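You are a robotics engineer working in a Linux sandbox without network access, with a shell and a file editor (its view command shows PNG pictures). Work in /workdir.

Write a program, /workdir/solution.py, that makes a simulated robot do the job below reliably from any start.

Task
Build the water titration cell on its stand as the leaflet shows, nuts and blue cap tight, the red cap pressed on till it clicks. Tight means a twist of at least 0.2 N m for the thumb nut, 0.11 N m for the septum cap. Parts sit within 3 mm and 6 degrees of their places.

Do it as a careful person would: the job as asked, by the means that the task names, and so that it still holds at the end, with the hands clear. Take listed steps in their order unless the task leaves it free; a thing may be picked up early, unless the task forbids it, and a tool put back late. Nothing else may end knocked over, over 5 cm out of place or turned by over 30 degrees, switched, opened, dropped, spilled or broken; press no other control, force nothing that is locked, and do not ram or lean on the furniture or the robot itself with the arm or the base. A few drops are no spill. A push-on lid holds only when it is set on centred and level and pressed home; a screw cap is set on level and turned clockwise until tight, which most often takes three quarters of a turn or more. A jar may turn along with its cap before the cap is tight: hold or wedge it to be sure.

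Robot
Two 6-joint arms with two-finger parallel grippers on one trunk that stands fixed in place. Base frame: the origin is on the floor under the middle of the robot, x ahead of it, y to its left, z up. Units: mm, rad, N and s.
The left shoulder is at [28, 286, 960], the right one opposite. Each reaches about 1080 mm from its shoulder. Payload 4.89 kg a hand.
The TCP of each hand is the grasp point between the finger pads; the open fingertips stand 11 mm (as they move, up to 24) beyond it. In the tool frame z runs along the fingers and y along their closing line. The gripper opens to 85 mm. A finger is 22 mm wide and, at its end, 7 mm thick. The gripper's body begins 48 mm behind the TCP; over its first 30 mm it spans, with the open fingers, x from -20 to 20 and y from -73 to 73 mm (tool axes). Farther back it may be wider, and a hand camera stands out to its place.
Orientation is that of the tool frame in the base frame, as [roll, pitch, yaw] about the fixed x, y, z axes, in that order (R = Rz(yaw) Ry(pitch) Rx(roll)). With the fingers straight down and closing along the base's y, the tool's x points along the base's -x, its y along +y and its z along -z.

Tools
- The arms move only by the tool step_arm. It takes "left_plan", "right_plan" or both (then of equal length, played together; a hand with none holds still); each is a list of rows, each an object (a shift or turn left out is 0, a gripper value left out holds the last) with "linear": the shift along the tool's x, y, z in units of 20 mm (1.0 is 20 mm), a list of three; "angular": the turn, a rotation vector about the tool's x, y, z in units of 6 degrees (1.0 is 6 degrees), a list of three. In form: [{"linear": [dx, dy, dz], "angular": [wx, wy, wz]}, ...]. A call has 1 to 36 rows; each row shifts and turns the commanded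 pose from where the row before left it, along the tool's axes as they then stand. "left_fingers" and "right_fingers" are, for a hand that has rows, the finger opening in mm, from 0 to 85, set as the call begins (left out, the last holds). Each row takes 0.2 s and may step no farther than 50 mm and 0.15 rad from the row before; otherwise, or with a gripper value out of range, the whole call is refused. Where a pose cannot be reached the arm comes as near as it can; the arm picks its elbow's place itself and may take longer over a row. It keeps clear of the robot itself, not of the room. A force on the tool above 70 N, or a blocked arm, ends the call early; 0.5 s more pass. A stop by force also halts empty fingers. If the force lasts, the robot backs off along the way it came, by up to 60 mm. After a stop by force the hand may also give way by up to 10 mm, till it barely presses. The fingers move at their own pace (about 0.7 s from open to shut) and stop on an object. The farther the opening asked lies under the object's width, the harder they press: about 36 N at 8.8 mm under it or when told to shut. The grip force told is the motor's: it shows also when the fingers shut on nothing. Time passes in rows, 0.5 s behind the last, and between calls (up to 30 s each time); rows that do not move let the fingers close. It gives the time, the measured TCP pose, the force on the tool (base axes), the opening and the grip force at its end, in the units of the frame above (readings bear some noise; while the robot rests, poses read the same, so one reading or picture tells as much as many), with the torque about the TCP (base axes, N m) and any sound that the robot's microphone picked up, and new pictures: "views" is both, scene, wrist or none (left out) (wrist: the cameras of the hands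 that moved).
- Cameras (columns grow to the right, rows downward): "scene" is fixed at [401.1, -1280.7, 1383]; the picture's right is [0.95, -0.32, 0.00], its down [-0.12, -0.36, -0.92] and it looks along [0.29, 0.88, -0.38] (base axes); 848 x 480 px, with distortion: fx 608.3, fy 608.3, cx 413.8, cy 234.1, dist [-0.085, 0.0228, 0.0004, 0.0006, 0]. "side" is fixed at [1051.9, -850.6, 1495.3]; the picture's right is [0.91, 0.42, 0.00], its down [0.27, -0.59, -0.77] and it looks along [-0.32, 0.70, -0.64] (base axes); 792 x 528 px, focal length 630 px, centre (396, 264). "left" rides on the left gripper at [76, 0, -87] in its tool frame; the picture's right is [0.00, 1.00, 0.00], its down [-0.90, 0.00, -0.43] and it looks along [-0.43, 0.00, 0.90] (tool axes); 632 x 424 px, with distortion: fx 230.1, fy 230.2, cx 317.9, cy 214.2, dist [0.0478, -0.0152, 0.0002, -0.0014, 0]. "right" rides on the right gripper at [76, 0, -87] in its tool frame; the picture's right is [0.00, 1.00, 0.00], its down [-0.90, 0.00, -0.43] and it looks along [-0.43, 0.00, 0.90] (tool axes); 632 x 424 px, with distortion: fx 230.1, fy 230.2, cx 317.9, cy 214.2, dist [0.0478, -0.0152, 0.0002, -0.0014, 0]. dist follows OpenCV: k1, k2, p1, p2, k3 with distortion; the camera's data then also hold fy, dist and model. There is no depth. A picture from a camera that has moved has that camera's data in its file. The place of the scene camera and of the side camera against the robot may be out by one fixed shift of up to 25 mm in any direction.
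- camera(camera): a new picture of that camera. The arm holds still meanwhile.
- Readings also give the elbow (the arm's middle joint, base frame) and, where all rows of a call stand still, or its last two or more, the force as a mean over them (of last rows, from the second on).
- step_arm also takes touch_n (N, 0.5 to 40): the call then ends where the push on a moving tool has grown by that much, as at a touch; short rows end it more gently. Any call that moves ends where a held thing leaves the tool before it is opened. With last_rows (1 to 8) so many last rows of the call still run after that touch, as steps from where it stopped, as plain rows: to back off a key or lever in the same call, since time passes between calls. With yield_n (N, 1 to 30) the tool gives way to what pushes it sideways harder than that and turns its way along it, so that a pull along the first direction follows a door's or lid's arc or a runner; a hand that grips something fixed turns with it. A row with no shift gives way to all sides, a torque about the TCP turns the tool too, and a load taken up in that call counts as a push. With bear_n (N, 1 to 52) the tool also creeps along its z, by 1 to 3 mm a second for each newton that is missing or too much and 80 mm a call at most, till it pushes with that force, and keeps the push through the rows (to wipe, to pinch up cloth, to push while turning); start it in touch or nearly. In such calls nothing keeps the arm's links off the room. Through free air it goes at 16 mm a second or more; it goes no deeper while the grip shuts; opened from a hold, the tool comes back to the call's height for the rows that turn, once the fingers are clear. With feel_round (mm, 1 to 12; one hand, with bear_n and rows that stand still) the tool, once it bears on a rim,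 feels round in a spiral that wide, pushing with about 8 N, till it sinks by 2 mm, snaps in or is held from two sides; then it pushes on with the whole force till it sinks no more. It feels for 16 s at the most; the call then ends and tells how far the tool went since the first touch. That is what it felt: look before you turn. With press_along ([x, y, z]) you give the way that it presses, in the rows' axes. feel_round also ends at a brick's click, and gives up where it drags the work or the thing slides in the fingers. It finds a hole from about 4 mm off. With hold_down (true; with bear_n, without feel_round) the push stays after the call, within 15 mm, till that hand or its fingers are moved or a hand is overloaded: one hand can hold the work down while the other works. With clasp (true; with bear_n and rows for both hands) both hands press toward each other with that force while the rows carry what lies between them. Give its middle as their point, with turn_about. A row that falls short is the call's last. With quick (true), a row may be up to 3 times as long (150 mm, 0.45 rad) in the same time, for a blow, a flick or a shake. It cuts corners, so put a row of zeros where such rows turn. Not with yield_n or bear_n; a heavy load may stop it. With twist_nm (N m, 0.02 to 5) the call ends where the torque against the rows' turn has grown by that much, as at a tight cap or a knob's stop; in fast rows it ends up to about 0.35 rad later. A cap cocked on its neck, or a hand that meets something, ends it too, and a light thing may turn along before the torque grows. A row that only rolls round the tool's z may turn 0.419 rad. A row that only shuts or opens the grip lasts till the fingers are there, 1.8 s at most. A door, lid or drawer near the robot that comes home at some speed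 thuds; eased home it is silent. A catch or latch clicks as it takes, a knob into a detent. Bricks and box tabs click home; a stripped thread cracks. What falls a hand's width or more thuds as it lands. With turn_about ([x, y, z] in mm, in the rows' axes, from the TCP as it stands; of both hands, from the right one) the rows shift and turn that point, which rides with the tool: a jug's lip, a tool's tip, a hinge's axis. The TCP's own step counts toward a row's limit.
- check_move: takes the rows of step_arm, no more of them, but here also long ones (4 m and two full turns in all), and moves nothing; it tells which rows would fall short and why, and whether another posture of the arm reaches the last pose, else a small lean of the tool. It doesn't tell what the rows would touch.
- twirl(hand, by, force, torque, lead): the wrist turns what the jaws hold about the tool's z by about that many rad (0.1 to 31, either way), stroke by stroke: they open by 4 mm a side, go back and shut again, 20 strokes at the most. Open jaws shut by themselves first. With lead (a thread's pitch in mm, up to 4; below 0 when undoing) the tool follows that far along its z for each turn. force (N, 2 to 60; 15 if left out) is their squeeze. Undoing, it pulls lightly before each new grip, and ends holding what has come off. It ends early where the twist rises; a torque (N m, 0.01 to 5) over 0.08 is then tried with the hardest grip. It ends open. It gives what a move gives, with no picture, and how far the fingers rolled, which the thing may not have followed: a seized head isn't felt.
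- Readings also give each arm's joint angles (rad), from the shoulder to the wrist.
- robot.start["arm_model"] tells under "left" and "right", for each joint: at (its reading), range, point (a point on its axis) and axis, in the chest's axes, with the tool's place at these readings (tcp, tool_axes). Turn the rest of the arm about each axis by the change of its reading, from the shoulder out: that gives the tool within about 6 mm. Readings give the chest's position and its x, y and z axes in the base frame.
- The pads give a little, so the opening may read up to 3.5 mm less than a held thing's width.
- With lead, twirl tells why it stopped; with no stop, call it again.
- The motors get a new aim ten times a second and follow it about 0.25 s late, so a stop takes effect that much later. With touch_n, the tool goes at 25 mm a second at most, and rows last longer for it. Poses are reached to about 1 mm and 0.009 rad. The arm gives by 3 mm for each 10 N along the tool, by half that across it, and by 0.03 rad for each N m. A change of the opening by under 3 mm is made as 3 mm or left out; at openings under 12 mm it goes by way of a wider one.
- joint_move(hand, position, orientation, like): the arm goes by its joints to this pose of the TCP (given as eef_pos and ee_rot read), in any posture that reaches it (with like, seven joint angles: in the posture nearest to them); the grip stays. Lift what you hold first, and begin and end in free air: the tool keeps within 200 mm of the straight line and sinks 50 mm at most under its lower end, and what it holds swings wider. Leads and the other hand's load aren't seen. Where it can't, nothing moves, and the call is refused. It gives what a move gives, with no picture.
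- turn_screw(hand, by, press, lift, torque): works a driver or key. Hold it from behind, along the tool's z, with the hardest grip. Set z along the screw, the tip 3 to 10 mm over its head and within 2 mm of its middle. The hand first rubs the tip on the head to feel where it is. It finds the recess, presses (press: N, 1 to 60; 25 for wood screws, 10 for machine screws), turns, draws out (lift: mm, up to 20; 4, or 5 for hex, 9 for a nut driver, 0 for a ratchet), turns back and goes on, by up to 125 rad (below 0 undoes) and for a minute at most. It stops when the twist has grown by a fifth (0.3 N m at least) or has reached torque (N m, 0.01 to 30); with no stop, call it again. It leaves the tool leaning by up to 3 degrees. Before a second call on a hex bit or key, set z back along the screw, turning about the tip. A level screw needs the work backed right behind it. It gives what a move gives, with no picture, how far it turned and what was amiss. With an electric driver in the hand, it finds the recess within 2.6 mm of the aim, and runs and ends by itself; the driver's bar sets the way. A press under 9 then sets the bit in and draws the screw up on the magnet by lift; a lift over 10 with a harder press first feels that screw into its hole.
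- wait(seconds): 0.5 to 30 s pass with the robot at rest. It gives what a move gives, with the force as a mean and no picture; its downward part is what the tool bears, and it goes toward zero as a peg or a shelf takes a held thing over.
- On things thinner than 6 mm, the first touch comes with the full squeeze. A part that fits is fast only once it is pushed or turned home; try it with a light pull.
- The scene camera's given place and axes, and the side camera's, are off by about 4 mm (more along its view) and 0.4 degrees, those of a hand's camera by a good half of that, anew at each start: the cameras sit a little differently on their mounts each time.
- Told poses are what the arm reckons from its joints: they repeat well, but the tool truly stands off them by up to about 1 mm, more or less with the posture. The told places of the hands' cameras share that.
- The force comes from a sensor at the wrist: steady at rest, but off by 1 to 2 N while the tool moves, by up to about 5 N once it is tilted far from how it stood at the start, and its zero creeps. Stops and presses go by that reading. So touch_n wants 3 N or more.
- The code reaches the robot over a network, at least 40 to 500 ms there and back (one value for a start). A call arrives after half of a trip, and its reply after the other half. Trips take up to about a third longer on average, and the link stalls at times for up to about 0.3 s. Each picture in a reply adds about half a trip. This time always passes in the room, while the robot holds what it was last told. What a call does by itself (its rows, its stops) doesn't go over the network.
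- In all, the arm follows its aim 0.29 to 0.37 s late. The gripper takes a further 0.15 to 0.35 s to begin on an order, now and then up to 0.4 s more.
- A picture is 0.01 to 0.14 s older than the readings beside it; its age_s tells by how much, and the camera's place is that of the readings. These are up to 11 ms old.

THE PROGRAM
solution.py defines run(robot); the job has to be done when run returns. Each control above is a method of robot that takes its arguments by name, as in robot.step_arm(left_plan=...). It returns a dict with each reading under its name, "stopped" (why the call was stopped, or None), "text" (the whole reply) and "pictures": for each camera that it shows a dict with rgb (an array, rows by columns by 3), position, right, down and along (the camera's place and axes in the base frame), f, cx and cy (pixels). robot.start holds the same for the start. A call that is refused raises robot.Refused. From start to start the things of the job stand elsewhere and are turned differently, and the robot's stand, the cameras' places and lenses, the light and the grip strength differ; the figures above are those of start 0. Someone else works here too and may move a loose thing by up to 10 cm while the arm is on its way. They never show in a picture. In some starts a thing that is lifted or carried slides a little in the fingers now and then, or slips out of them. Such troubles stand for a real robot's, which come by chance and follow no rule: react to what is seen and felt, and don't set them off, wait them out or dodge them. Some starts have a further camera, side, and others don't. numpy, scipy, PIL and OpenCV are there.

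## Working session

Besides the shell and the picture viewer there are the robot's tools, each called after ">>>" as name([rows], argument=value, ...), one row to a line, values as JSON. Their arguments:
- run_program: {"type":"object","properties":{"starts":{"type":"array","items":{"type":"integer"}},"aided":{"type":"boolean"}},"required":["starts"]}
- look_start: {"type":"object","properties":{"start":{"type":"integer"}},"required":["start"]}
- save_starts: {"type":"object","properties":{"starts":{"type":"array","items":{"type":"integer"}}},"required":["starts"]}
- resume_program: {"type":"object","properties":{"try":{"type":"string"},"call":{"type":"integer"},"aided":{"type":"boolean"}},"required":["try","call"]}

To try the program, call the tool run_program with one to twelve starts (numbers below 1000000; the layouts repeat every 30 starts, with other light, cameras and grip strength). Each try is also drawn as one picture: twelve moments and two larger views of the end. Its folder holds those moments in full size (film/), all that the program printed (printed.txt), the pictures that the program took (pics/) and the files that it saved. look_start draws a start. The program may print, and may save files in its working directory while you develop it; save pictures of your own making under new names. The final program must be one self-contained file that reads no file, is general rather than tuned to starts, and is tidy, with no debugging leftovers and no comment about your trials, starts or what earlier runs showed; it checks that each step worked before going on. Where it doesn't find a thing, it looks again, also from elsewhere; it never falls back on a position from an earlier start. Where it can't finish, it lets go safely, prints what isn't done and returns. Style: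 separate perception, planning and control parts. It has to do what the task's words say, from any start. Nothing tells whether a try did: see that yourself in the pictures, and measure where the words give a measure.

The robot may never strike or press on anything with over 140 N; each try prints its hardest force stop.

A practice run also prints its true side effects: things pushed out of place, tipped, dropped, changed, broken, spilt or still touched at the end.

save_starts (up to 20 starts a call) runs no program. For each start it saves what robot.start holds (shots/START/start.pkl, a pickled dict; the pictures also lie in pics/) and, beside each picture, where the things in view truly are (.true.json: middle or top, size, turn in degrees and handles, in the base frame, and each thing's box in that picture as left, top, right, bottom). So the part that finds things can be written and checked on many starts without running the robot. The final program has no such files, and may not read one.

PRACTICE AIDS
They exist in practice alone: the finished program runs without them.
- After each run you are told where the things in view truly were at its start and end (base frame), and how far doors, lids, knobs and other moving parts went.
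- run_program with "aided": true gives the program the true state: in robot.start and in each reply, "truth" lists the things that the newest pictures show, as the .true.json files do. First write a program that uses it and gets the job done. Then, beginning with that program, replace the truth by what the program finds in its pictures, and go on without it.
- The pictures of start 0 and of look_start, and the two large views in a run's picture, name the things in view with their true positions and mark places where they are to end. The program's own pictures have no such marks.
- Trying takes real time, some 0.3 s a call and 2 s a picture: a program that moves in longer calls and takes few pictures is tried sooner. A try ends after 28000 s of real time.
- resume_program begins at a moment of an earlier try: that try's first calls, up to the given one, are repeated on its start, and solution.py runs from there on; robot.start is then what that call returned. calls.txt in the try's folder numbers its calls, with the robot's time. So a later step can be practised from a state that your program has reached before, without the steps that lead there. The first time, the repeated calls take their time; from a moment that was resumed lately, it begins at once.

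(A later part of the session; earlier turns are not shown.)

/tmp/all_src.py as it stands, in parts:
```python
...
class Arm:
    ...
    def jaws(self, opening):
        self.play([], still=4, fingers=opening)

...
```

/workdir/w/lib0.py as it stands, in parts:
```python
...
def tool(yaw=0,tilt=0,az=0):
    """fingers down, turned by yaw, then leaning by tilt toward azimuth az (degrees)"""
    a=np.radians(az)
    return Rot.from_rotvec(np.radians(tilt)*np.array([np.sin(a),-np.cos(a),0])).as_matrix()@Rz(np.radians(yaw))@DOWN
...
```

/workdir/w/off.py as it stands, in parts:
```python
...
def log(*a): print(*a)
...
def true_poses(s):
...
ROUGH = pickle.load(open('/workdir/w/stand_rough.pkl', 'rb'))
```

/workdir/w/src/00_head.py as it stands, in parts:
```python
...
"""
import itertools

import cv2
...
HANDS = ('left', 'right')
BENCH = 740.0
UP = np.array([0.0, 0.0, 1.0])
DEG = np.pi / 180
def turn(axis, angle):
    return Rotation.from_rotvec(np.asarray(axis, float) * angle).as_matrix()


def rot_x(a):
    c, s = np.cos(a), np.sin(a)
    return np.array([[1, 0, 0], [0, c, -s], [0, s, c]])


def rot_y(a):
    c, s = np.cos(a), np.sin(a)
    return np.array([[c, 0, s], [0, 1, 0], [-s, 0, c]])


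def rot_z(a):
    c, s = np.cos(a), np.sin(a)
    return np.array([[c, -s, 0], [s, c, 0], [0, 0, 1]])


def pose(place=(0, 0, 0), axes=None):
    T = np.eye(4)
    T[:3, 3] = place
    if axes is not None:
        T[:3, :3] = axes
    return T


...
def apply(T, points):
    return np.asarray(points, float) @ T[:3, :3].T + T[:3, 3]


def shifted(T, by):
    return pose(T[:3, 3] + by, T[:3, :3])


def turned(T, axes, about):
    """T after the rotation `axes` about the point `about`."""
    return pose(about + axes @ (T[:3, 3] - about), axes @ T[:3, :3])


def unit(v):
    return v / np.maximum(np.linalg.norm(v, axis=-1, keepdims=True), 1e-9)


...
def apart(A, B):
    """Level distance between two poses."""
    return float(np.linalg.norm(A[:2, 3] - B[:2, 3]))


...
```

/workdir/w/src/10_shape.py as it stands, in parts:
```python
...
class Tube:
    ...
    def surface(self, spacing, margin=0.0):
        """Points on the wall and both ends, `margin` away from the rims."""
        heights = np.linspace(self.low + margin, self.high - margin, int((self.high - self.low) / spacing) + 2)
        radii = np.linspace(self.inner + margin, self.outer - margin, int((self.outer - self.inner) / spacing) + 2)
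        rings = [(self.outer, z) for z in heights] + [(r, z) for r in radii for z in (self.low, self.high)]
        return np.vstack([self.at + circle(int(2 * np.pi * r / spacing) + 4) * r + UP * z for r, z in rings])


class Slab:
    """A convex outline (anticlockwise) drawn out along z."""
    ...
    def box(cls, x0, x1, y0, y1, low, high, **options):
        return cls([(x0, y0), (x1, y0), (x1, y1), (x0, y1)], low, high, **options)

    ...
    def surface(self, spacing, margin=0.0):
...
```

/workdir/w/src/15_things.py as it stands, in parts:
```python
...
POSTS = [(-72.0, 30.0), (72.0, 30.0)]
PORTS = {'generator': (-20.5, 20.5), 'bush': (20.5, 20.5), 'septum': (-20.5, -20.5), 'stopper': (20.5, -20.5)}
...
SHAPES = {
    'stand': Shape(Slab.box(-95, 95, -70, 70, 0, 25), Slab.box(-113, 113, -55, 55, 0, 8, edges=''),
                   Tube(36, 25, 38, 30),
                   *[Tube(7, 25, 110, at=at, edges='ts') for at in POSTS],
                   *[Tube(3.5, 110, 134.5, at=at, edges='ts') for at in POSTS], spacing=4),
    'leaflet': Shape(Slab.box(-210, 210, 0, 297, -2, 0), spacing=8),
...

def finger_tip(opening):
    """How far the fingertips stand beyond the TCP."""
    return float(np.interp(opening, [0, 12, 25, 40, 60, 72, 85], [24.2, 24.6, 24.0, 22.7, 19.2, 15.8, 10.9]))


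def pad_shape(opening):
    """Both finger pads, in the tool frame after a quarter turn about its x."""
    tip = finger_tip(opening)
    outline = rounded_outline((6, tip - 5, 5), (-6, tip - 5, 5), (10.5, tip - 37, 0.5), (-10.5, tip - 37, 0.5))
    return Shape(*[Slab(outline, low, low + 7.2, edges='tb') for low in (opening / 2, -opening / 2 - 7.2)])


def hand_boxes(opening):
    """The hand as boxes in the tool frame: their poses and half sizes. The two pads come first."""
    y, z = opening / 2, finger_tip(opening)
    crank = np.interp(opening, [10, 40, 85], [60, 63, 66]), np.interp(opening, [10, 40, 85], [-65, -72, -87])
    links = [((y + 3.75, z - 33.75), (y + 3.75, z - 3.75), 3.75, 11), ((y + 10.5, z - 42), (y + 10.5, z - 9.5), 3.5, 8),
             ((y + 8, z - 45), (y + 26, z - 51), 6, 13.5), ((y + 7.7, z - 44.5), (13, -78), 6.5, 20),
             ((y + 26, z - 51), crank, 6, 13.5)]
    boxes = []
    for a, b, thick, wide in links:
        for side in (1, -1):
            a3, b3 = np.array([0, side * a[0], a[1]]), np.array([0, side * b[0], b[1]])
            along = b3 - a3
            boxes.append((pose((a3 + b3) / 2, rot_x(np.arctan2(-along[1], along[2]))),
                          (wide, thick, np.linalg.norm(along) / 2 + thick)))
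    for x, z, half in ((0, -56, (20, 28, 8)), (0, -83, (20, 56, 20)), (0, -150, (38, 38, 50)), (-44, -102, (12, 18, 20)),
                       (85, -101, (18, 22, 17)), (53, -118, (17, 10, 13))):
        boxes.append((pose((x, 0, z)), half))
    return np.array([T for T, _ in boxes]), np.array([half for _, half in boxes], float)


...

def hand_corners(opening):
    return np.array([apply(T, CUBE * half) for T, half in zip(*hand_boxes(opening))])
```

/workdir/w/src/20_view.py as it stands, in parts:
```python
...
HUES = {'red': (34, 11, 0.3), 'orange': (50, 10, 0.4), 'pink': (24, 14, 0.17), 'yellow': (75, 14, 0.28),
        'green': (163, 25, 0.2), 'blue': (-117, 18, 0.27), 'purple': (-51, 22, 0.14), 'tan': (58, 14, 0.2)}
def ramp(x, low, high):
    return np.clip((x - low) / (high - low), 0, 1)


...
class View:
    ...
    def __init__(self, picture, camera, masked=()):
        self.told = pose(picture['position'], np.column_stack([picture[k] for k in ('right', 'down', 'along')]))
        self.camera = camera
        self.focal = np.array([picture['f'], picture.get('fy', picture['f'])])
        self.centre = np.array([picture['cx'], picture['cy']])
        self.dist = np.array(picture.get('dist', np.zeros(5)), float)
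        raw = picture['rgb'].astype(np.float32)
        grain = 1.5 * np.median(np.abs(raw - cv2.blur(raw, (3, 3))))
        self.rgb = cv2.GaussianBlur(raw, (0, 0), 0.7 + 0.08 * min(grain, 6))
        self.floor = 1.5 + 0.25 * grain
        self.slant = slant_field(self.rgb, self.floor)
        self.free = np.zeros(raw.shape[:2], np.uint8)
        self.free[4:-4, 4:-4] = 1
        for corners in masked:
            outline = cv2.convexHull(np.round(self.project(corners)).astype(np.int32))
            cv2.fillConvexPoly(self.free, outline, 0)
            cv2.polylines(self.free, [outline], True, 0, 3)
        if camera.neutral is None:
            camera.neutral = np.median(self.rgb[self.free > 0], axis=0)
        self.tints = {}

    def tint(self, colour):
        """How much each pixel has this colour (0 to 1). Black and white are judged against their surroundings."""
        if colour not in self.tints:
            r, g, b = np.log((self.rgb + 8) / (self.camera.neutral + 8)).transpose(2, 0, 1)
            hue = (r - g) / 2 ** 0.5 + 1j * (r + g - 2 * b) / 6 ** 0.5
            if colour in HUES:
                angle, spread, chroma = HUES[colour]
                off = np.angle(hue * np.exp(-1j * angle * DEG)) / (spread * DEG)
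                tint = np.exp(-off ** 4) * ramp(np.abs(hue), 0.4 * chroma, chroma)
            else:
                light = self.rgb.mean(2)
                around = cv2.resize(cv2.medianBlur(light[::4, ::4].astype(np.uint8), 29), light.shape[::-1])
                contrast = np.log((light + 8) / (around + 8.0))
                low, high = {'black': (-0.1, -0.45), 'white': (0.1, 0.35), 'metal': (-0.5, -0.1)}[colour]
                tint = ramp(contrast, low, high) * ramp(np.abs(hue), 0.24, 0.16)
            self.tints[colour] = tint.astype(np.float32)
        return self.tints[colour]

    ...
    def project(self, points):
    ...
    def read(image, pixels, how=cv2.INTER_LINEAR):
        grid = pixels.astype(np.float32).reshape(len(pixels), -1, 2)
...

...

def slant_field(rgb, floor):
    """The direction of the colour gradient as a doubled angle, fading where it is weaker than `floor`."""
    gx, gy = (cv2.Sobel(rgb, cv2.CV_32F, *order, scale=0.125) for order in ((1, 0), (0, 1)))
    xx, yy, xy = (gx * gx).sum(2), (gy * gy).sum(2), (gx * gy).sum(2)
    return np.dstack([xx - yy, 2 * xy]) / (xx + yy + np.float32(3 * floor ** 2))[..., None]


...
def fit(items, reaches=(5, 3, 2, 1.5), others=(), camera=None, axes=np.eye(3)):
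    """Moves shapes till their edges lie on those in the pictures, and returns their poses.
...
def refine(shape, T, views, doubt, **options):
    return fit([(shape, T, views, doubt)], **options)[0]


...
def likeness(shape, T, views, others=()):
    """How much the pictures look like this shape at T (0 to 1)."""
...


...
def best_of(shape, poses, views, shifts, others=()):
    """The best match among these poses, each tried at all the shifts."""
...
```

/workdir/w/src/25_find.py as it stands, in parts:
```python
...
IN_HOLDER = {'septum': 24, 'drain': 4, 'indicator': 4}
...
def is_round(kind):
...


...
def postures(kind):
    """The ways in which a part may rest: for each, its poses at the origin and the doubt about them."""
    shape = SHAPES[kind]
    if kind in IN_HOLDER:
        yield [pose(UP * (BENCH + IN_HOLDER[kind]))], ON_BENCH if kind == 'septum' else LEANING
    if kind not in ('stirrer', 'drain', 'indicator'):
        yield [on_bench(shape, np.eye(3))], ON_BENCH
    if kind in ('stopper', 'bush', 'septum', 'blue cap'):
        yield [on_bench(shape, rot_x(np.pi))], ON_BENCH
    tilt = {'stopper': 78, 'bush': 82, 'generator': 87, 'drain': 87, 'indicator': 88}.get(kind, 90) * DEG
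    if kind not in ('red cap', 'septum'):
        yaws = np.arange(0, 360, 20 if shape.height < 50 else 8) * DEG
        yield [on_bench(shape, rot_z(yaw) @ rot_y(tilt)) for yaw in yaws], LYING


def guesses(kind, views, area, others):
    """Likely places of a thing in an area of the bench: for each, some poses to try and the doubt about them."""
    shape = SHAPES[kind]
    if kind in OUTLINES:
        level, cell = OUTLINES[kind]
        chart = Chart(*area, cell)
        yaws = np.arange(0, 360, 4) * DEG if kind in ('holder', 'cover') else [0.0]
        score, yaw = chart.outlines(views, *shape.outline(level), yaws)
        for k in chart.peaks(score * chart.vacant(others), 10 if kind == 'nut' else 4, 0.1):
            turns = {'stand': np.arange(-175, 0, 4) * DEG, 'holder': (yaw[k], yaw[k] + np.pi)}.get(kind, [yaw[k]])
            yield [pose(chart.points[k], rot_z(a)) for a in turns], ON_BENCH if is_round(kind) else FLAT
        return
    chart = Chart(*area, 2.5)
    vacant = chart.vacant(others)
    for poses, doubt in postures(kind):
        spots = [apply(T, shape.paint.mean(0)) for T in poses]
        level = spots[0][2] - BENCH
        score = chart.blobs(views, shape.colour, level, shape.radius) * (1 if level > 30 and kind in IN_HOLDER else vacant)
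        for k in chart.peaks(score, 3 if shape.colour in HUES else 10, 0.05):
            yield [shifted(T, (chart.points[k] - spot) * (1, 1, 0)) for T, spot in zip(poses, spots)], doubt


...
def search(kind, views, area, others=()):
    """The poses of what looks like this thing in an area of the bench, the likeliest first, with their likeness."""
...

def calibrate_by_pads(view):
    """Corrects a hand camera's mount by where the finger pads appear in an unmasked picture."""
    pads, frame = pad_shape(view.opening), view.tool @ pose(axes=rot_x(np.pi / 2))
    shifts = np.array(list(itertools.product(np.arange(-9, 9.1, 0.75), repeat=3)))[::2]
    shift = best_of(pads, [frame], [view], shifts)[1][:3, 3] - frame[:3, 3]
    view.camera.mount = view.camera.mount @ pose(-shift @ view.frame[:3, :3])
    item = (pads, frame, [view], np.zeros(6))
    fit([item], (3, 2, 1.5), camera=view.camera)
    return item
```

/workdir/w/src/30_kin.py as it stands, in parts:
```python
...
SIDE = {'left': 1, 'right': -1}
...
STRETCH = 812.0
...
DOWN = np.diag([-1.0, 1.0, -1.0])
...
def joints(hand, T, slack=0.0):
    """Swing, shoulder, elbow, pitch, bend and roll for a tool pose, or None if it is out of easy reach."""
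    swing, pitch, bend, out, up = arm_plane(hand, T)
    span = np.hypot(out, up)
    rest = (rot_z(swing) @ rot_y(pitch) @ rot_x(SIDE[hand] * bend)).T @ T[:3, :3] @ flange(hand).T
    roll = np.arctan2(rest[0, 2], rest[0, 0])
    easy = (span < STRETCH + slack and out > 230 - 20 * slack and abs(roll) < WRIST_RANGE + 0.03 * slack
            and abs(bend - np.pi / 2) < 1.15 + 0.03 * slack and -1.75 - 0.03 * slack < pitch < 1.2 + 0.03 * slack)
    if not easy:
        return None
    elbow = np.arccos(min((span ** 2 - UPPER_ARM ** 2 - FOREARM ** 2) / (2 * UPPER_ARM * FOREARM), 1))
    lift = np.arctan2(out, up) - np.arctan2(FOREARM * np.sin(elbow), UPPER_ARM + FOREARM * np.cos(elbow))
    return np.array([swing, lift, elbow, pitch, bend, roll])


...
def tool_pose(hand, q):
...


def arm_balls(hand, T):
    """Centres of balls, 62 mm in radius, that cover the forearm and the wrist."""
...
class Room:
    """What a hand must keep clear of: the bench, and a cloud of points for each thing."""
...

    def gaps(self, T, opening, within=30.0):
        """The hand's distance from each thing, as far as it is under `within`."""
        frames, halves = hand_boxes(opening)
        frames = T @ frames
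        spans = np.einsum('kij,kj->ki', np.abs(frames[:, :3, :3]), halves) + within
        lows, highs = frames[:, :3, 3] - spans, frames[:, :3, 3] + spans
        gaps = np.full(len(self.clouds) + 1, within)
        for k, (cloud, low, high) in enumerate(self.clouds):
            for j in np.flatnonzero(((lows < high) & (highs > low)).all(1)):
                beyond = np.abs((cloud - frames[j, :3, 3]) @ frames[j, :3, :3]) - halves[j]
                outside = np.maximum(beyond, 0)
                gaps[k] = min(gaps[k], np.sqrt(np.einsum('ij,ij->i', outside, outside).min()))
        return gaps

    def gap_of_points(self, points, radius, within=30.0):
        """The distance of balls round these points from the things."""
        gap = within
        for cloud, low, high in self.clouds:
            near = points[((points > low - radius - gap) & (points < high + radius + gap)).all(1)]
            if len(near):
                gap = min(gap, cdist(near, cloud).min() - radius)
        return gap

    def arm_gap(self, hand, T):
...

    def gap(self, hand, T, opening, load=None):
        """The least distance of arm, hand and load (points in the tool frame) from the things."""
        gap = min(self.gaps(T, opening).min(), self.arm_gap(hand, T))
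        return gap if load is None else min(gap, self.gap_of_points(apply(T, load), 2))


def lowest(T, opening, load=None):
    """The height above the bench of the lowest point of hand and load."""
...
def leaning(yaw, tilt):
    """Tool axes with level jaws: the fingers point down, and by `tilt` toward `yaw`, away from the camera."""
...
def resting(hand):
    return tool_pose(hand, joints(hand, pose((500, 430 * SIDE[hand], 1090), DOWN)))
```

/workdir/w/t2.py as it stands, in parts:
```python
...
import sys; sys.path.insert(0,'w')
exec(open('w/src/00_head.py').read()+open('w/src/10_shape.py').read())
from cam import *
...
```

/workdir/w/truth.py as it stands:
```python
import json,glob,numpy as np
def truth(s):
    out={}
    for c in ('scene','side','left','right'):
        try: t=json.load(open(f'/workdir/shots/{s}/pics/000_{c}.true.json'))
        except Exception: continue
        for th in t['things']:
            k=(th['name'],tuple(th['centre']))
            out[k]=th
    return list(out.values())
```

View /workdir/w/a.png

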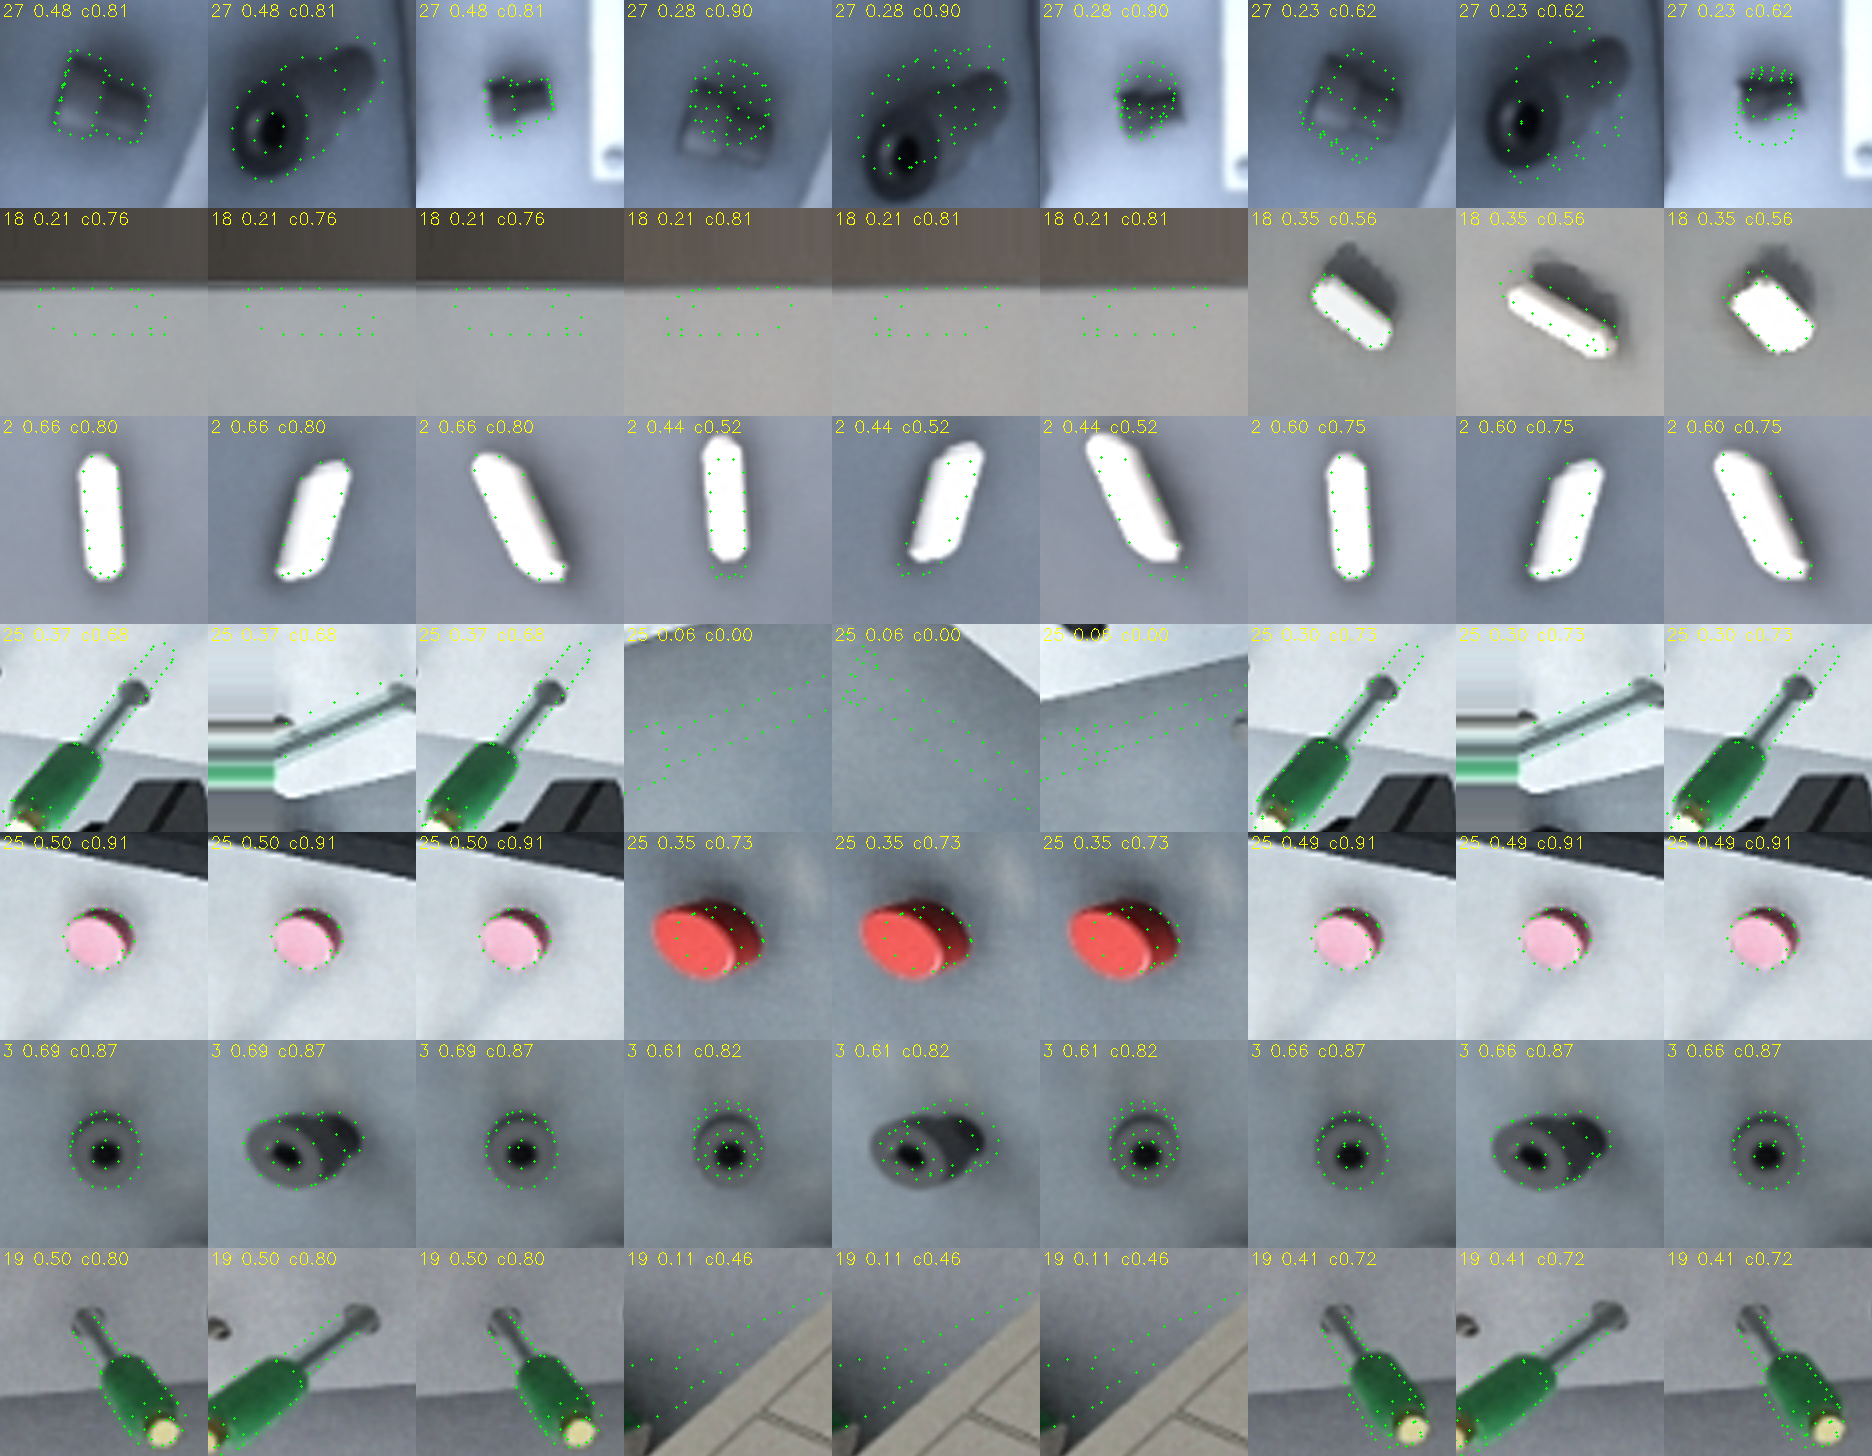

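```bash
cd /workdir/w; python3 - <<'EOF'
s=open('src/25_find.py').read()
s=s.replace("3 if shape.colour in HUES else 10, 0.05","5 if shape.colour in HUES else 14, 0.05")
s=s.replace("'generator': 87, 'drain'","'generator': 87, 'drain'")
s+='''

class Thing:
    def __init__(self, kind, T=None):
        self.kind, self.shape, self.pose = kind, SHAPES[kind], T
        self.fitted = False

    @property
    def middle(self):
        return apply(self.pose, self.shape.middle)

    @property
    def cloud(self):
        return apply(self.pose, self.shape.cloud)


class Scene:
    """Where everything is thought to be. The parts are listed in the order in which they are told apart."""

    WORK_AREA = ((-570, -243), (570, 270))
    BACK_ROW = Slab.box(-650, 650, 295, 420, 0, 260).surface(20)

    def __init__(self):
        self.stand, self.leaflet, self.holder = Thing('stand'), Thing('leaflet'), Thing('holder')
        self.parts = [Thing(kind) for kind in (
            'cover', 'cell', 'seal ring', 'generator', 'blue cap', 'red cap', 'indicator', 'drain', 'septum',
            'stopper', 'drying tube', 'nut', 'nut', 'bush', 'stirrer')]

    def __getitem__(self, kind):
        return next(thing for thing in self.things() if thing.kind == kind)

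    def things(self, *but):
        return [thing for thing in (self.stand, self.leaflet, self.holder, *self.parts)
                if thing.pose is not None and thing not in but]

    def others(self, *but):
        return [(thing.shape, thing.pose) for thing in self.things(*but)]

    def clouds(self, *but):
        return [thing.cloud for thing in self.things(*but)] + [apply(self.stand.pose, self.BACK_ROW)]

    def locate(self, thing, views, area=None, least=0.3):
        """Searches the views for a thing, and notes its pose if it is there."""
        found = search(thing.kind, views, area or (self.stand.pose, *self.WORK_AREA), self.others(thing))
        log('   locate', thing.kind, [(round(float(m), 2), T[:3, 3].round(), T[2, 2].round(1)) for m, T in found[:2]])
        if found and found[0][0] > least:
            thing.pose = found[0][1]
            return True
        return False


def around(point, reach):
    """A square area of the bench."""
    return pose(point), (-reach, -reach), (reach, reach)
'''
open('src/25_find.py','w').write(s)

s=open('src/20_view.py').read()
s=s.replace("ramp(np.abs(hue), 0.24, 0.16)","ramp(np.abs(hue), 0.3, 0.2)")
old=s[s.index("        self.free = np.zeros(raw"):s.index("    def tint(self")]
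s=s.replace(old,'''        self.free = self.uncovered(masked)
        if camera.neutral is None:
            camera.neutral = np.median(self.rgb[self.free > 0], axis=0)
        self.tints = {}

    def uncovered(self, boxes):
        free = np.zeros(self.rgb.shape[:2], np.uint8)
        free[4:-4, 4:-4] = 1
        for corners in boxes:
            outline = cv2.convexHull(np.round(self.project(corners)).astype(np.int32))
            cv2.fillConvexPoly(free, outline, 0)
            cv2.polylines(free, [outline], True, 0, 3)
        return free

''')
s=s.replace('''def slant_field''','''class HandView(View):
    """A picture from a hand's camera, less the parts that the hand covers."""

    def __init__(self, picture, camera, tool, opening):
        self.tool, self.opening = tool, opening
        self.boxes = apply(tool, hand_corners(opening)[:12])
        super().__init__(picture, camera, self.boxes)

    def with_fingers(self):
        """The same picture with the fingertips left in, and their frame."""
        view = copy.copy(self)
        view.free = self.uncovered(self.boxes[4:])
        return view, self.tool @ pose(axes=rot_x(np.pi / 2))


def slant_field''',1)
open('src/20_view.py','w').write(s)

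s=open('src/25_find.py').read()
old=s[s.index("def calibrate_by_pads"):s.index("class Thing:")]
s=s.replace(old,'''def calibrate_by_pads(view):
    """Corrects a hand camera's mount by where the finger pads appear. Returns the pads as an item to fit."""
    pads, (view, frame) = pad_shape(view.opening), view.with_fingers()
    shifts = np.array(list(itertools.product(np.arange(-9, 9.1, 0.75), repeat=3)))[::2]
    shift = best_of(pads, [frame], [view], shifts)[1][:3, 3] - frame[:3, 3]
    view.camera.mount = view.camera.mount @ pose(-shift @ view.frame[:3, :3])
    item = (pads, frame, [view], np.zeros(6))
    fit([item], (3, 2, 1.5), camera=view.camera)
    return item


def find_in_hand(shape, T, view):
    """The pose of a held part that is expected at T, and its likeness. It may have slid or swung in the jaws."""
    view, frame = view.with_fingers()
    fingers = [(pad_shape(view.opening, 13), frame)]
    axes = view.tool[:3, :3]
    pivot = apply(view.tool, (0, 0, finger_tip(view.opening) - 6))
    swings = [turned(T, turn(axes[:, 1], a * DEG), pivot) for a in range(-15, 16, 3)]
    slides = np.array([axes @ (x, 0, z) for x in np.arange(-3, 3.1, 1) for z in np.arange(-2, 10.1, 1)])
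    tries = [refine(shape, start, [view], (1.5, 0.7, 1.0, 0.02, 0.06, 0.03), others=fingers, axes=axes, reaches=(4, 2.5, 1.5, 1.5))
             for start in (T, best_of(shape, swings, [view], slides, fingers)[1])]
    scores = [likeness(shape, P, [view], fingers) for P in tries]
    best = int(scores[1] > scores[0] + 0.06)
    return tries[best], scores[best]


''')
open('src/25_find.py','w').write(s)

s=open('src/15_things.py').read()
s=s.replace("def pad_shape(opening):","def pad_shape(opening, thickness=7.2):").replace("[Slab(outline, low, low + 7.2, edges='tb') for low in (opening / 2, -opening / 2 - 7.2)]","[Slab(outline, low, low + thickness, edges='tb') for low in (opening / 2, -opening / 2 - thickness)]")
s=s.replace("def hand_boxes(opening):","@functools.lru_cache(64)\ndef hand_boxes(opening):").replace("def hand_corners(opening):","@functools.lru_cache(64)\ndef hand_corners(opening):")
s=s.replace('''def finger_tip(''','''# Where a part is gripped: its width there, the stretch along its axis, how far to either side of the axis
# the fingertips have to stay above that stretch once the part is in place, and the gripped spot seen from above.
Grip = collections.namedtuple('Grip', 'width low high ledge at', defaults=(11, (0, 0)))
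GRIPS = {
    'cell': Grip(10.5, 62, 81, 11, (0, 49)), 'seal ring': Grip(7.5, 3, 8, 11, (0, 51.3)), 'stirrer': Grip(9, 0, 25),
    'cover': Grip(31, 11.5, 24, 20, PORTS['generator']), 'nut': Grip(25, 2.5, 15, 20), 'septum': Grip(17, 7.2, 14, 4),
    'blue cap': Grip(28, 10, 19.5, 20), 'stopper': Grip(19, 13.3, 22, 4), 'bush': Grip(22, 15.3, 24, 5),
    'drain': Grip(12, 72, 88, 8), 'indicator': Grip(14, 73, 96, 8), 'generator': Grip(28, 66, 86, 8),
    'drying tube': Grip(22, 38, 62, 0), 'red cap': Grip(23, 2, 13, 0),
}

# The leaflet's steps: the part, what it goes on, its place in the stand's frame, how far it slides in on the
# way there, the push that sends it home, and the twist that it is tightened with.
Step = collections.namedtuple('Step', 'kind host place entry push twist', defaults=(0, 0))
STEPS = [
    Step('cell', 'stand', pose((0, 0, 25)), 13),
    Step('seal ring', 'cell', pose((0, 0, 100)), 6),
    Step('stirrer', 'cell', pose((-12.5, 0, 55.5), rot_y(np.pi / 2)), 0),
    Step('cover', 'stand', pose((0, 0, 110)), 24.5),
    Step('nut', 'stand', pose((*POSTS[0], 120)), 14.5, twist=0.32),
    Step('nut', 'stand', pose((*POSTS[1], 120)), 14.5, twist=0.32),
    Step('septum', 'cover', pose((*PORTS['septum'], 128)), 6, 12),
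    Step('blue cap', 'septum', pose((*PORTS['septum'], 125)), 17, twist=0.2),
    Step('stopper', 'cover', pose((*PORTS['stopper'], 122)), 12, 12),
    Step('bush', 'cover', pose((*PORTS['bush'], 120)), 14, 12),
    Step('drain', 'stopper', pose((*PORTS['stopper'], 74)), 70, 8),
    Step('indicator', 'bush', pose((*PORTS['bush'], 74)), 70, 8),
    Step('generator', 'cover', pose((*PORTS['generator'], 72)), 62, 8),
    Step('drying tube', 'generator', pose((*PORTS['generator'], 142)), 16, 8),
    Step('red cap', 'drying tube', pose((*PORTS['generator'], 204)), 8, 45),
]


def finger_tip(''')
open('src/15_things.py','w').write(s)
s=open('src/00_head.py').read()
s=s.replace("import itertools\n","import collections\nimport copy\nimport functools\nimport itertools\n")
open('src/00_head.py','w').write(s)

s=open('src/30_kin.py').read()
s=s.replace("easy = (span < STRETCH + slack and out","easy = (SIDE[hand] * swing > -1.0 - 0.03 * slack and span < STRETCH + slack and out")
s=s.replace("pose((500, 430 * SIDE[hand], 1090), DOWN)","pose((400, 540 * SIDE[hand], 1100), leaning(0.6 * SIDE[hand], 0))").replace("return tool_pose(hand, joints(hand, pose((400, 540 * SIDE[hand], 1100), leaning(0.6 * SIDE[hand], 0))))","return pose((400, 540 * SIDE[hand], 1100), leaning(0.6 * SIDE[hand], 0))")
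s=s.replace("gaps = np.full(len(self.clouds) + 1, within)\n        for k, (cloud, low, high) in enumerate(self.clouds):","gap = within\n        for cloud, low, high in self.clouds:")
s=s.replace("gaps[k] = min(gaps[k], np.sqrt(np.einsum('ij,ij->i', outside, outside).min()))\n        return gaps","gap = min(gap, np.sqrt(np.einsum('ij,ij->i', outside, outside).min()))\n        return gap")
s=s.replace('''def gaps(self, T, opening, within=30.0):
        """The hand's distance from each thing, as far as it is under `within`."""''','''def hand_gap(self, T, opening, within=16.0):
        """The hand's distance from the things, as far as it is under `within`."""''').replace("self.gaps(T, opening).min()","self.hand_gap(T, opening)")
s=s.replace("def gap_of_points(self, points, radius, within=30.0)","def gap_of_points(self, points, radius, within=16.0)")
s+='''

def resting_cloud(hand):
    """Points round a resting arm, which the other arm has to keep well away from."""
    T = resting(hand)
    centres = np.vstack([arm_balls(hand, T), apply(T, np.outer(np.arange(-200, 1, 50), UP))])
    return (centres[:, None] + 135 * unit(np.array(list(itertools.product((-1, 0, 1), repeat=3))))).reshape(-1, 3)
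'''
open('src/30_kin.py','w').write(s)
EOF
cat > src/35_grasp.py <<'EOF'


# A way to take a part from one pose to another. `hold` is the tool's pose in the part's frame.
Transfer = collections.namedtuple('Transfer', 'cost hand hold source target opening')
SPIN_STEP = 15 * DEG


def is_lying(T):
    return abs(T[2, 2]) < 0.7


def spins(kind, T):
    """The poses that put a part in the same place as T does, and whose y axis is level."""
    if not is_round(kind):
        return [T]
    if is_lying(T):
        y = unit(np.cross(UP, T[:3, 2]))
        return [pose(T[:3, 3], np.column_stack([np.cross(side * y, T[:3, 2]), side * y, T[:3, 2]])) for side in (1, -1)]
    return [T @ pose(axes=rot_z(a)) for a in np.arange(0, 2 * np.pi - 0.01, SPIN_STEP)]


def best_hold(kind, tilt, floors, seated):
    """The tool's pose on a part at this tilt from its axis, and the length of the contact.

    The fingertips stay above each floor (a normal and a level in the part's frame) and, if the part is to be
    seated, above the gripped stretch's lower end.
    """
    grip, axes = GRIPS[kind], leaning(0, tilt)
    x, z = np.meshgrid(np.arange(-16, 16.1, 1), np.arange(grip.low - 12, grip.high + 12, 0.5))
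    tips = np.column_stack([x.ravel(), 0 * x.ravel(), z.ravel()])
    edge = tips[:, None] + np.linspace(-11, 11, 12)[:, None] * axes[:, 0]
    allowed = np.ones(len(tips), bool)
    for normal, level in floors:
        allowed &= (edge @ normal).min(1) >= level + 1.3
    if seated and kind != 'stirrer':
        allowed &= ((edge[..., 2] >= grip.low) | (np.abs(edge[..., 0]) > grip.ledge + 1)).all(1)
    line = (np.outer(np.arange(grip.low + 0.25, grip.high, 0.5), UP) - tips[:, None]) @ axes
    inset = np.minimum(np.minimum(11 - np.abs(line[..., 0]), -line[..., 2]), 26 + line[..., 2])
    contact = 0.5 * ramp(inset, 0, 2.5).sum(1) * allowed
    merit = np.minimum(contact, 20) + 0.02 * np.clip(inset, 0, 8).sum(1) * allowed - 0.02 * np.abs(tips[:, 0])
    k = merit.argmax()
    return pose(tips[k] - finger_tip(grip.width) * axes[:, 2], axes), contact[k]


def holds(kind, source, target, seated):
    """The holds that suit a part at both ends of a transfer, each with its cost."""
    grip, shape = GRIPS[kind], SHAPES[kind]
    floors = [(T[2, :3], (shape.cloud @ T[2, :3]).min()) for T in (source, target)]
    leans = [np.arctan2(-T[2, 0], T[2, 2]) for T in (source, target)]
    for angle in leans[1] + np.radians([0, 8, -8, 15, -15, 22, -22, 30, -30, 38, -38, 45, -45, 52, -52]):
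        tilts = [abs(np.angle(np.exp(1j * (angle - lean)))) / DEG for lean in leans]
        if max(tilts) < (31 if seated else 56):
            hold, contact = best_hold(kind, angle, floors, seated)
            cost = (tilts[0] + (3 if seated else 1) * tilts[1]) / 30 + 6 / max(contact, 0.1)
            if contact < 1.8:
                continue
            if kind == 'cover':
                for yaw, skew in itertools.product((45, 135, 225, 315), (0, -10, 10)):
                    yield cost + abs(skew) / 20 + 0.5 * (yaw % 180 == 135), pose((*grip.at, 0), rot_z((yaw + skew) * DEG)) @ hold
            else:
                for side in (1, -1)[:1 + (grip.at[1] > 0)]:
                    yield cost, shifted(hold, (0, side * grip.at[1], 0))


class Site:
    """One end of a transfer: the poses that the part may have there, and what is around it.

    `supports` are the things that the fingertips come close to by design; `rise` is the straight way up from there.
    """

    def __init__(self, poses, obstacles, supports, rise, sweep=0):
        self.poses, self.room, self.supports = poses, Room(obstacles), Room(supports)
        self.rise, self.sweep = rise, sweep

    def cost(self, hand, T, opening):
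        """What it costs to have the tool at T; infinite if it cannot get there."""
        q = joints(hand, T)
        if q is None or joints(hand, shifted(T, UP * self.rise)) is None or lowest(T, opening) < 0.6:
            return np.inf
        if apply(T, hand_corners(opening)[10:])[..., 2].min() < BENCH + 8 or self.room.arm_gap(hand, T) < 12:
            return np.inf
        gap = 12.0
        for lift in (0, 12, 30, 55):
            raised = shifted(T, UP * lift)
            gap = min(gap, self.room.hand_gap(raised, opening, gap))
            if gap < 1.5 or self.supports.hand_gap(raised, opening, 2.0) < 0.3:
                return np.inf
        return 8 / gap + 0.25 * abs(q[5]) + 0.3 * (q[2] < 0.4)

    def best(self, hand, hold, opening):
        """The cheapest of the part's poses for this hold. A part to be screwed needs room for a stroke."""
        costs = np.array([self.cost(hand, T @ hold, opening) for T in self.poses])
        costs = np.max([np.roll(costs, k) for k in range(self.sweep + 1)], axis=0)
        return costs.min(), self.poses[costs.argmin()]


def plan_transfer(kind, source, target, hand_costs, seated):
    """The cheapest way to take a part from one site to the other, or None."""
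    def postures_at(site):
        groups = {}
        for T in site.poses:
            groups.setdefault(round(np.arctan2(-T[2, 0], T[2, 2]) / (np.pi / 2)) % 4, []).append(T)
        for poses in groups.values():
            part = copy.copy(site)
            part.poses = poses
            yield part

    options = [(cost + hand_cost + (5 - margin) / 2, hand, hold, a, b, GRIPS[kind].width + 2 * margin)
               for a in postures_at(source) for b in postures_at(target)
               for cost, hold in holds(kind, a.poses[0], b.poses[0], seated)
               for hand, hand_cost in hand_costs.items() for margin in (5, 2.5)]
    best = Transfer(np.inf, *[None] * 5)
    for cost, hand, hold, a, b, opening in sorted(options, key=lambda option: option[0]):
        if cost + 1.4 >= best.cost:
            break
        there, start = a.best(hand, hold, opening)
        if cost + there + 0.7 < best.cost:
            here, end = b.best(hand, hold, GRIPS[kind].width + 6)
            if cost + there + here < best.cost:
                best = Transfer(cost + there + here, hand, hold, start, end, opening)
    return best if best.hand else None


def other_hand(hand):
    return HANDS[1 - HANDS.index(hand)]


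def pick_site(scene, part, extra=()):
    supports = [scene.holder] if part.kind in IN_HOLDER else []
    rise = 40 if supports else 12
    return Site(spins(part.kind, part.pose), scene.clouds(part, *supports) + list(extra), [t.cloud for t in supports], rise)


def hover_height(step):
    """How far above its place a part is held for aiming."""
    return {'stirrer': 66, 'seal ring': 24}.get(step.kind, step.entry + 12)


def seat_site(scene, step, built):
    """The site of a step's place, when the steps in `built` have been done."""
    place = scene.stand.pose @ step.place
    poses = spins(step.kind, place)
    if step.kind == 'stirrer':
        poses += spins(step.kind, turned(place, rot_z(np.pi), apply(place, SHAPES['stirrer'].middle)))
    near = ('cover', step.host) if step.kind != 'stirrer' else ()
    clouds = [(done.kind, apply(scene.stand.pose @ done.place, SHAPES[done.kind].cloud)) for done in built]
    clouds.append(('stand', scene.stand.cloud))
    loose = scene.clouds(scene.stand, *[part for part in scene.parts if part.fitted or part.kind == step.kind])
    return Site(poses, loose + [cloud for kind, cloud in clouds if kind not in near],
                [cloud for kind, cloud in clouds if kind in near], hover_height(step), 6 if step.twist else 0)
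EOF
cat > t16.py <<'EOF'
from off import *
def scene_of(s):
    sc=Scene(); S=ROUGH[s].copy(); 
    if s!=25: S=pose((round((S[0,3]-20)/50)*50+20,round((S[1,3]-20)/50)*50+20,740),rot_z(-np.pi/2))
    else: S=pose((594,-495,740),rot_z(-135*DEG))
    sc.stand.pose=S; sc.leaflet.pose=S@pose((0,225,0),rot_x(64*DEG)); TP=true_poses(s)
    for t in [sc.holder]+sc.parts:
        for i,(k,T,tl) in enumerate(TP):
            if k==t.kind: t.pose=T; del TP[i]; break
    if sc.holder.pose is None:
        T=sc['indicator'].pose; sc.holder.pose=T@pose((-23,-24,-4))
    return sc
if __name__=='__main__':
  for s in ([int(a) for a in sys.argv[1:]] or range(30)):
    sc=scene_of(s); line=f'{s}:'; t0=time.time()
    for i,st in enumerate(STEPS):
        p=next((p for p in sc.parts if p.kind==st.kind and not p.fitted and p.pose is not None),None)
        if p is None: line+=' ?'; continue
        tr=plan_transfer(st.kind,pick_site(sc,p),seat_site(sc,st,STEPS[:i]),{'left':0,'right':0},True)
        if tr: T=tr.target@tr.hold; line+=f" {st.kind[:4]}:{tr.hand[0]}{np.arcsin(-T[2,0])/DEG:.0f}"+(f'({tr.cost:.0f})' if tr.cost>7 else '')
        else: line+=f' {st.kind[:4].upper()}:NONE'+('' if p.pose[2,2]>.9 or st.kind=='stirrer' else '*')
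        p.pose=sc.stand.pose@st.place; p.fitted=True
    print(line,f'{time.time()-t0:.0f}s',flush=True)
EOF
python3 t16.py
```

```text
0: cell:r-0 SEAL:NONE STIR:NONE cove:l15 nut:r22 nut:r-0 sept:r-0 blue:r15 stop:r-0 bush:r8 drai:r-0 indi:r8 gene:r15 dryi:r-22(11) red :l15 3s
1: cell:l-0 SEAL:NONE STIR:NONE cove:l-0 nut:l-0 nut:r-0 sept:r-0 blue:l-0 stop:l8 bush:r-0 drai:r-0 indi:r8 gene:l-0 dryi:l-0 red :l-0 4s
2: cell:l-0 SEAL:NONE STIR:NONE cove:l-0 nut:l-0 nut:r-0 sept:r-0 blue:r-0 stop:l-0 bush:r-0 drai:r-0 indi:r-0 gene:l8 dryi:r8 red :l8 4s
3: cell:l-0 SEAL:NONE STIR:NONE cove:l-0 nut:r30 nut:r-0 sept:r8 blue:l-0 stop:r-0 bush:r8 drai:r8 indi:r8 gene:l-0 dryi:l-0 red :r15 4s
4: cell:l-0 SEAL:NONE STIR:NONE cove:l-0 nut:r-0 nut:r-0 sept:r-0 blue:l-0 stop:r-0 bush:r-0 drai:r-0 indi:r-0 gene:r-0 dryi:l-0 red :l-0 4s
5: cell:l-0 SEAL:NONE STIR:NONE cove:l-0 nut:r8 nut:r22 sept:r-0 blue:r-0 stop:r-0 bush:r-0 drai:r-0 indi:r-0 gene:r8 dryi:r8 red :l8 4s
6: cell:l-0 SEAL:NONE STIR:NONE cove:l-0 nut:l-0 nut:l-0 sept:r-0 blue:l-0 STOP:NONE* bush:r-0 drai:r-0 indi:r-0 gene:l-0 dryi:r8 red :l-0 4s
7: cell:l-0 SEAL:NONE STIR:NONE cove:r-0 nut:r-0 nut:r-0 sept:r-0 blue:r-8 stop:r-0 BUSH:NONE* drai:r-0 indi:r-0 gene:r15 dryi:r-0 red :r-0 3s
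8: cell:l-0 SEAL:NONE STIR:NONE cove:l-0 nut:l-15 nut:r-0 sept:r8 blue:l-0 stop:r-0 BUSH:NONE drai:r8 indi:r8 gene:r15 dryi:r15 red :l-0 4s
9: cell:l-0 SEAL:NONE STIR:NONE cove:l-0 nut:r-0 nut:r-0 sept:r-0 blue:r-0 stop:l-0 BUSH:NONE* drai:r-0 indi:r-0 gene:l-0 dryi:l-0 red :r-0 4s
10: cell:l-0 SEAL:NONE STIR:NONE cove:l-0 nut:r-0 nut:r-0 sept:r-0 blue:r-0 stop:r-0 bush:l-0 drai:r-0 indi:r-0 gene:r-0 dryi:r-0 red :l-0 4s
11: cell:l-0 SEAL:NONE STIR:NONE cove:r-0 nut:r-0 nut:r-0 sept:r-0 blue:r-0 stop:l-0 bush:r-0 drai:r-0 indi:r-0 gene:l-0 dryi:l-0 red :r-0 4s
12: cell:r-0 SEAL:NONE STIR:NONE cove:l-0 nut:l-0 nut:r-0 sept:r-0 blue:l-0 stop:l-0 BUSH:NONE drai:r-0 indi:r-0 gene:r-0 dryi:l-0 red :r-0 6s
13: cell:l-0 SEAL:NONE STIR:NONE cove:l-0 nut:l-0 nut:r30 sept:r8 blue:l-0 stop:r-0 bush:l-0 drai:r8 indi:r8 gene:r15 DRYI:NONE* red :r15 4s
14: cell:l-0 SEAL:NONE STIR:NONE cove:r-0 nut:r8 nut:r15 sept:r-0 blue:l-0 stop:r-0 bush:l-0 drai:r-0 indi:r-0 gene:r-0 dryi:r-0 red :l-0 4s
15: cell:l-0 SEAL:NONE STIR:NONE cove:r-0 nut:l-0 nut:r-0 sept:r-0 blue:l-0 stop:r-0 bush:r-0 drai:r-0 indi:r-0 gene:r-0 dryi:r-0 red :l-0 3s
16: cell:l-0 SEAL:NONE STIR:NONE cove:l-0 nut:l-0 nut:r-0 sept:r-0 blue:l-0 stop:r-0 bush:r-0 drai:r-0 indi:r-0 gene:r-0 dryi:l-0 red :r-0 5s
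17: cell:l15 SEAL:NONE STIR:NONE cove:l-0 nut:l-0 nut:r-0 sept:r-0 blue:r-0 stop:r-0 bush:r-0 drai:r8 indi:r8 gene:r8 DRYI:NONE red :r8 4s
18: cell:r-0 SEAL:NONE STIR:NONE cove:l-0 nut:r8 nut:r-0 sept:r-0 blue:r-0 stop:r-0 bush:r-0 drai:r-0 indi:r-0 gene:l8 DRYI:NONE* red :r8 4s
19: cell:l-0 SEAL:NONE STIR:NONE cove:l-0 nut:l-0 nut:l-0 sept:r-0 blue:r-0 stop:r-0 bush:r-0 drai:r-0 indi:r-0 gene:l-0 DRYI:NONE* red :l-0 3s
20: cell:l-0 SEAL:NONE STIR:NONE cove:l-0 nut:l-0 nut:r-0 sept:r-0 blue:r-0 stop:l8 bush:l-0 drai:r-0 indi:r8 gene:l-0 DRYI:NONE* red :l15 4s
21: cell:r-0 SEAL:NONE STIR:NONE cove:l-0 nut:l-0 nut:r-0 sept:r-0 blue:l-0 stop:r-0 bush:r-0 drai:r-0 indi:r-0 gene:r-0 dryi:r-0 red :r-0 4s
22: cell:l-0 SEAL:NONE STIR:NONE cove:l-0 NUT:NONE nut:r8 sept:r-0 blue:l-0 stop:r-0 bush:r-0 drai:r-0 indi:r-0 gene:l-0 dryi:r-0 red :r8 6s
23: cell:l-0 SEAL:NONE STIR:NONE cove:r-8 nut:l15 nut:r-0 sept:r-0 blue:r-0 stop:r-0 bush:r8 drai:r-0 indi:r8 gene:r15 dryi:l15 red :r30 4s
24: cell:l-0 SEAL:NONE STIR:NONE cove:l-0 nut:l-0 nut:r-0 sept:r-0 blue:l-0 stop:r-0 bush:r-0 drai:r-0 indi:r8 gene:l-0 dryi:r8 red :l-0 4s
25: cell:r-0 SEAL:NONE STIR:NONE cove:r-0 nut:r-0 nut:r-0 sept:r-0 blue:r-30 stop:r-0 bush:r-0 drai:r-0 indi:r-0 gene:r-8 dryi:r-0 red :r-8 8s
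26: cell:l-0 SEAL:NONE STIR:NONE cove:l-0 nut:r15 nut:r-0 sept:r-0 blue:l-0 stop:r-0 bush:r-0 drai:r-0 indi:l-0 gene:l-0 dryi:l8 red :l-0 5s
27: cell:l-0 SEAL:NONE STIR:NONE cove:l-0 nut:l-0 nut:r-0 sept:r-0 blue:l-0 stop:r-0 BUSH:NONE* drai:r-0 indi:r-0 gene:r8 DRYI:NONE* red :l8 3s
28: cell:l-0 SEAL:NONE STIR:NONE cove:l-0 nut:r-0 nut:r-0 sept:r-0 blue:l-0 stop:r-0 BUSH:NONE* drai:r-0 indi:r-0 gene:l-0 dryi:r-0 red :l-0 4s
29: cell:l-0 SEAL:NONE STIR:NONE cove:r-0 nut:l8 nut:r-0 sept:r-0 blue:r-0 stop:r-0 bush:r-0 drai:r-0 indi:r-0 gene:r-0 dryi:r-0 red :r-0 3s
```

```bash
cd /workdir/w; python3 -c "
from off import *
room=Room([SHAPES['cell'].cloud])
for o in (9,12,15,19):
    print(o,[round(room.hand_gap(pose((0,0,z+24.5),leaning(0,0)),o),1) for z in (27,29,31,33,36,40)])
from cam import *
" ; ls ../runs/010_start2 ../runs/010_start2/pics; cat exp5.py | head -40
```

```text
9 [np.float64(1.6), np.float64(2.8), np.float64(3.9), np.float64(4.2), np.float64(4.7), np.float64(7.5)]
12 [np.float64(0.8), np.float64(1.7), np.float64(2.9), np.float64(2.8), np.float64(3.4), np.float64(6.7)]
15 [np.float64(0.0), np.float64(0.9), np.float64(1.9), np.float64(1.4), np.float64(2.6), np.float64(6.3)]
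19 [np.float64(0.0), np.float64(0.0), np.float64(0.5), np.float64(0.0), np.float64(2.1), np.float64(5.2)]
../runs/010_start2:
calls.txt
film
film.png
log.txt
pics
printed.txt
shots.pkl
solution.py

../runs/010_start2/pics:
000_left.json
000_left.png
000_right.json
000_right.png
000_scene.json
000_scene.png
000_side.json
000_side.png
006_left.json
006_left.png
007_right.json
007_right.png
012_left.json
012_left.png
013_right.json
013_right.png
016_left.json
016_left.png
017_right.json
017_right.png
021_left.json
021_left.png
022_right.json
022_right.png
026_left.json
026_left.png
027_right.json
027_right.png
def run(robot):
    b=Bot(robot)
    h='right'
    S=np.array([680,-80,1040.])
    d=np.array([np.cos(np.radians(-50)),np.sin(np.radians(-50)),0])
    Rl=np.column_stack([[0,0,1],np.cross(d,[0,0,1]),d])@Rz(np.radians(-20))
    pl=S-d*85-Rl@[76,0,-87]
    b.go('right',[650,-400,1100],tool())
    b.goq('left',pl,Rl,fingers=0)
    P=S+d*165-[0,0,100]
    for yaw,w in ((40,85),(130,85),(130,40),(130,10),(-50,40)):
        b.goq(h,P,tool(yaw),fingers=w); b.go(h,still=4); b.snap('left',f'{yaw} {w}'); b.snap('right',f'own {w}')
    b.save()
```

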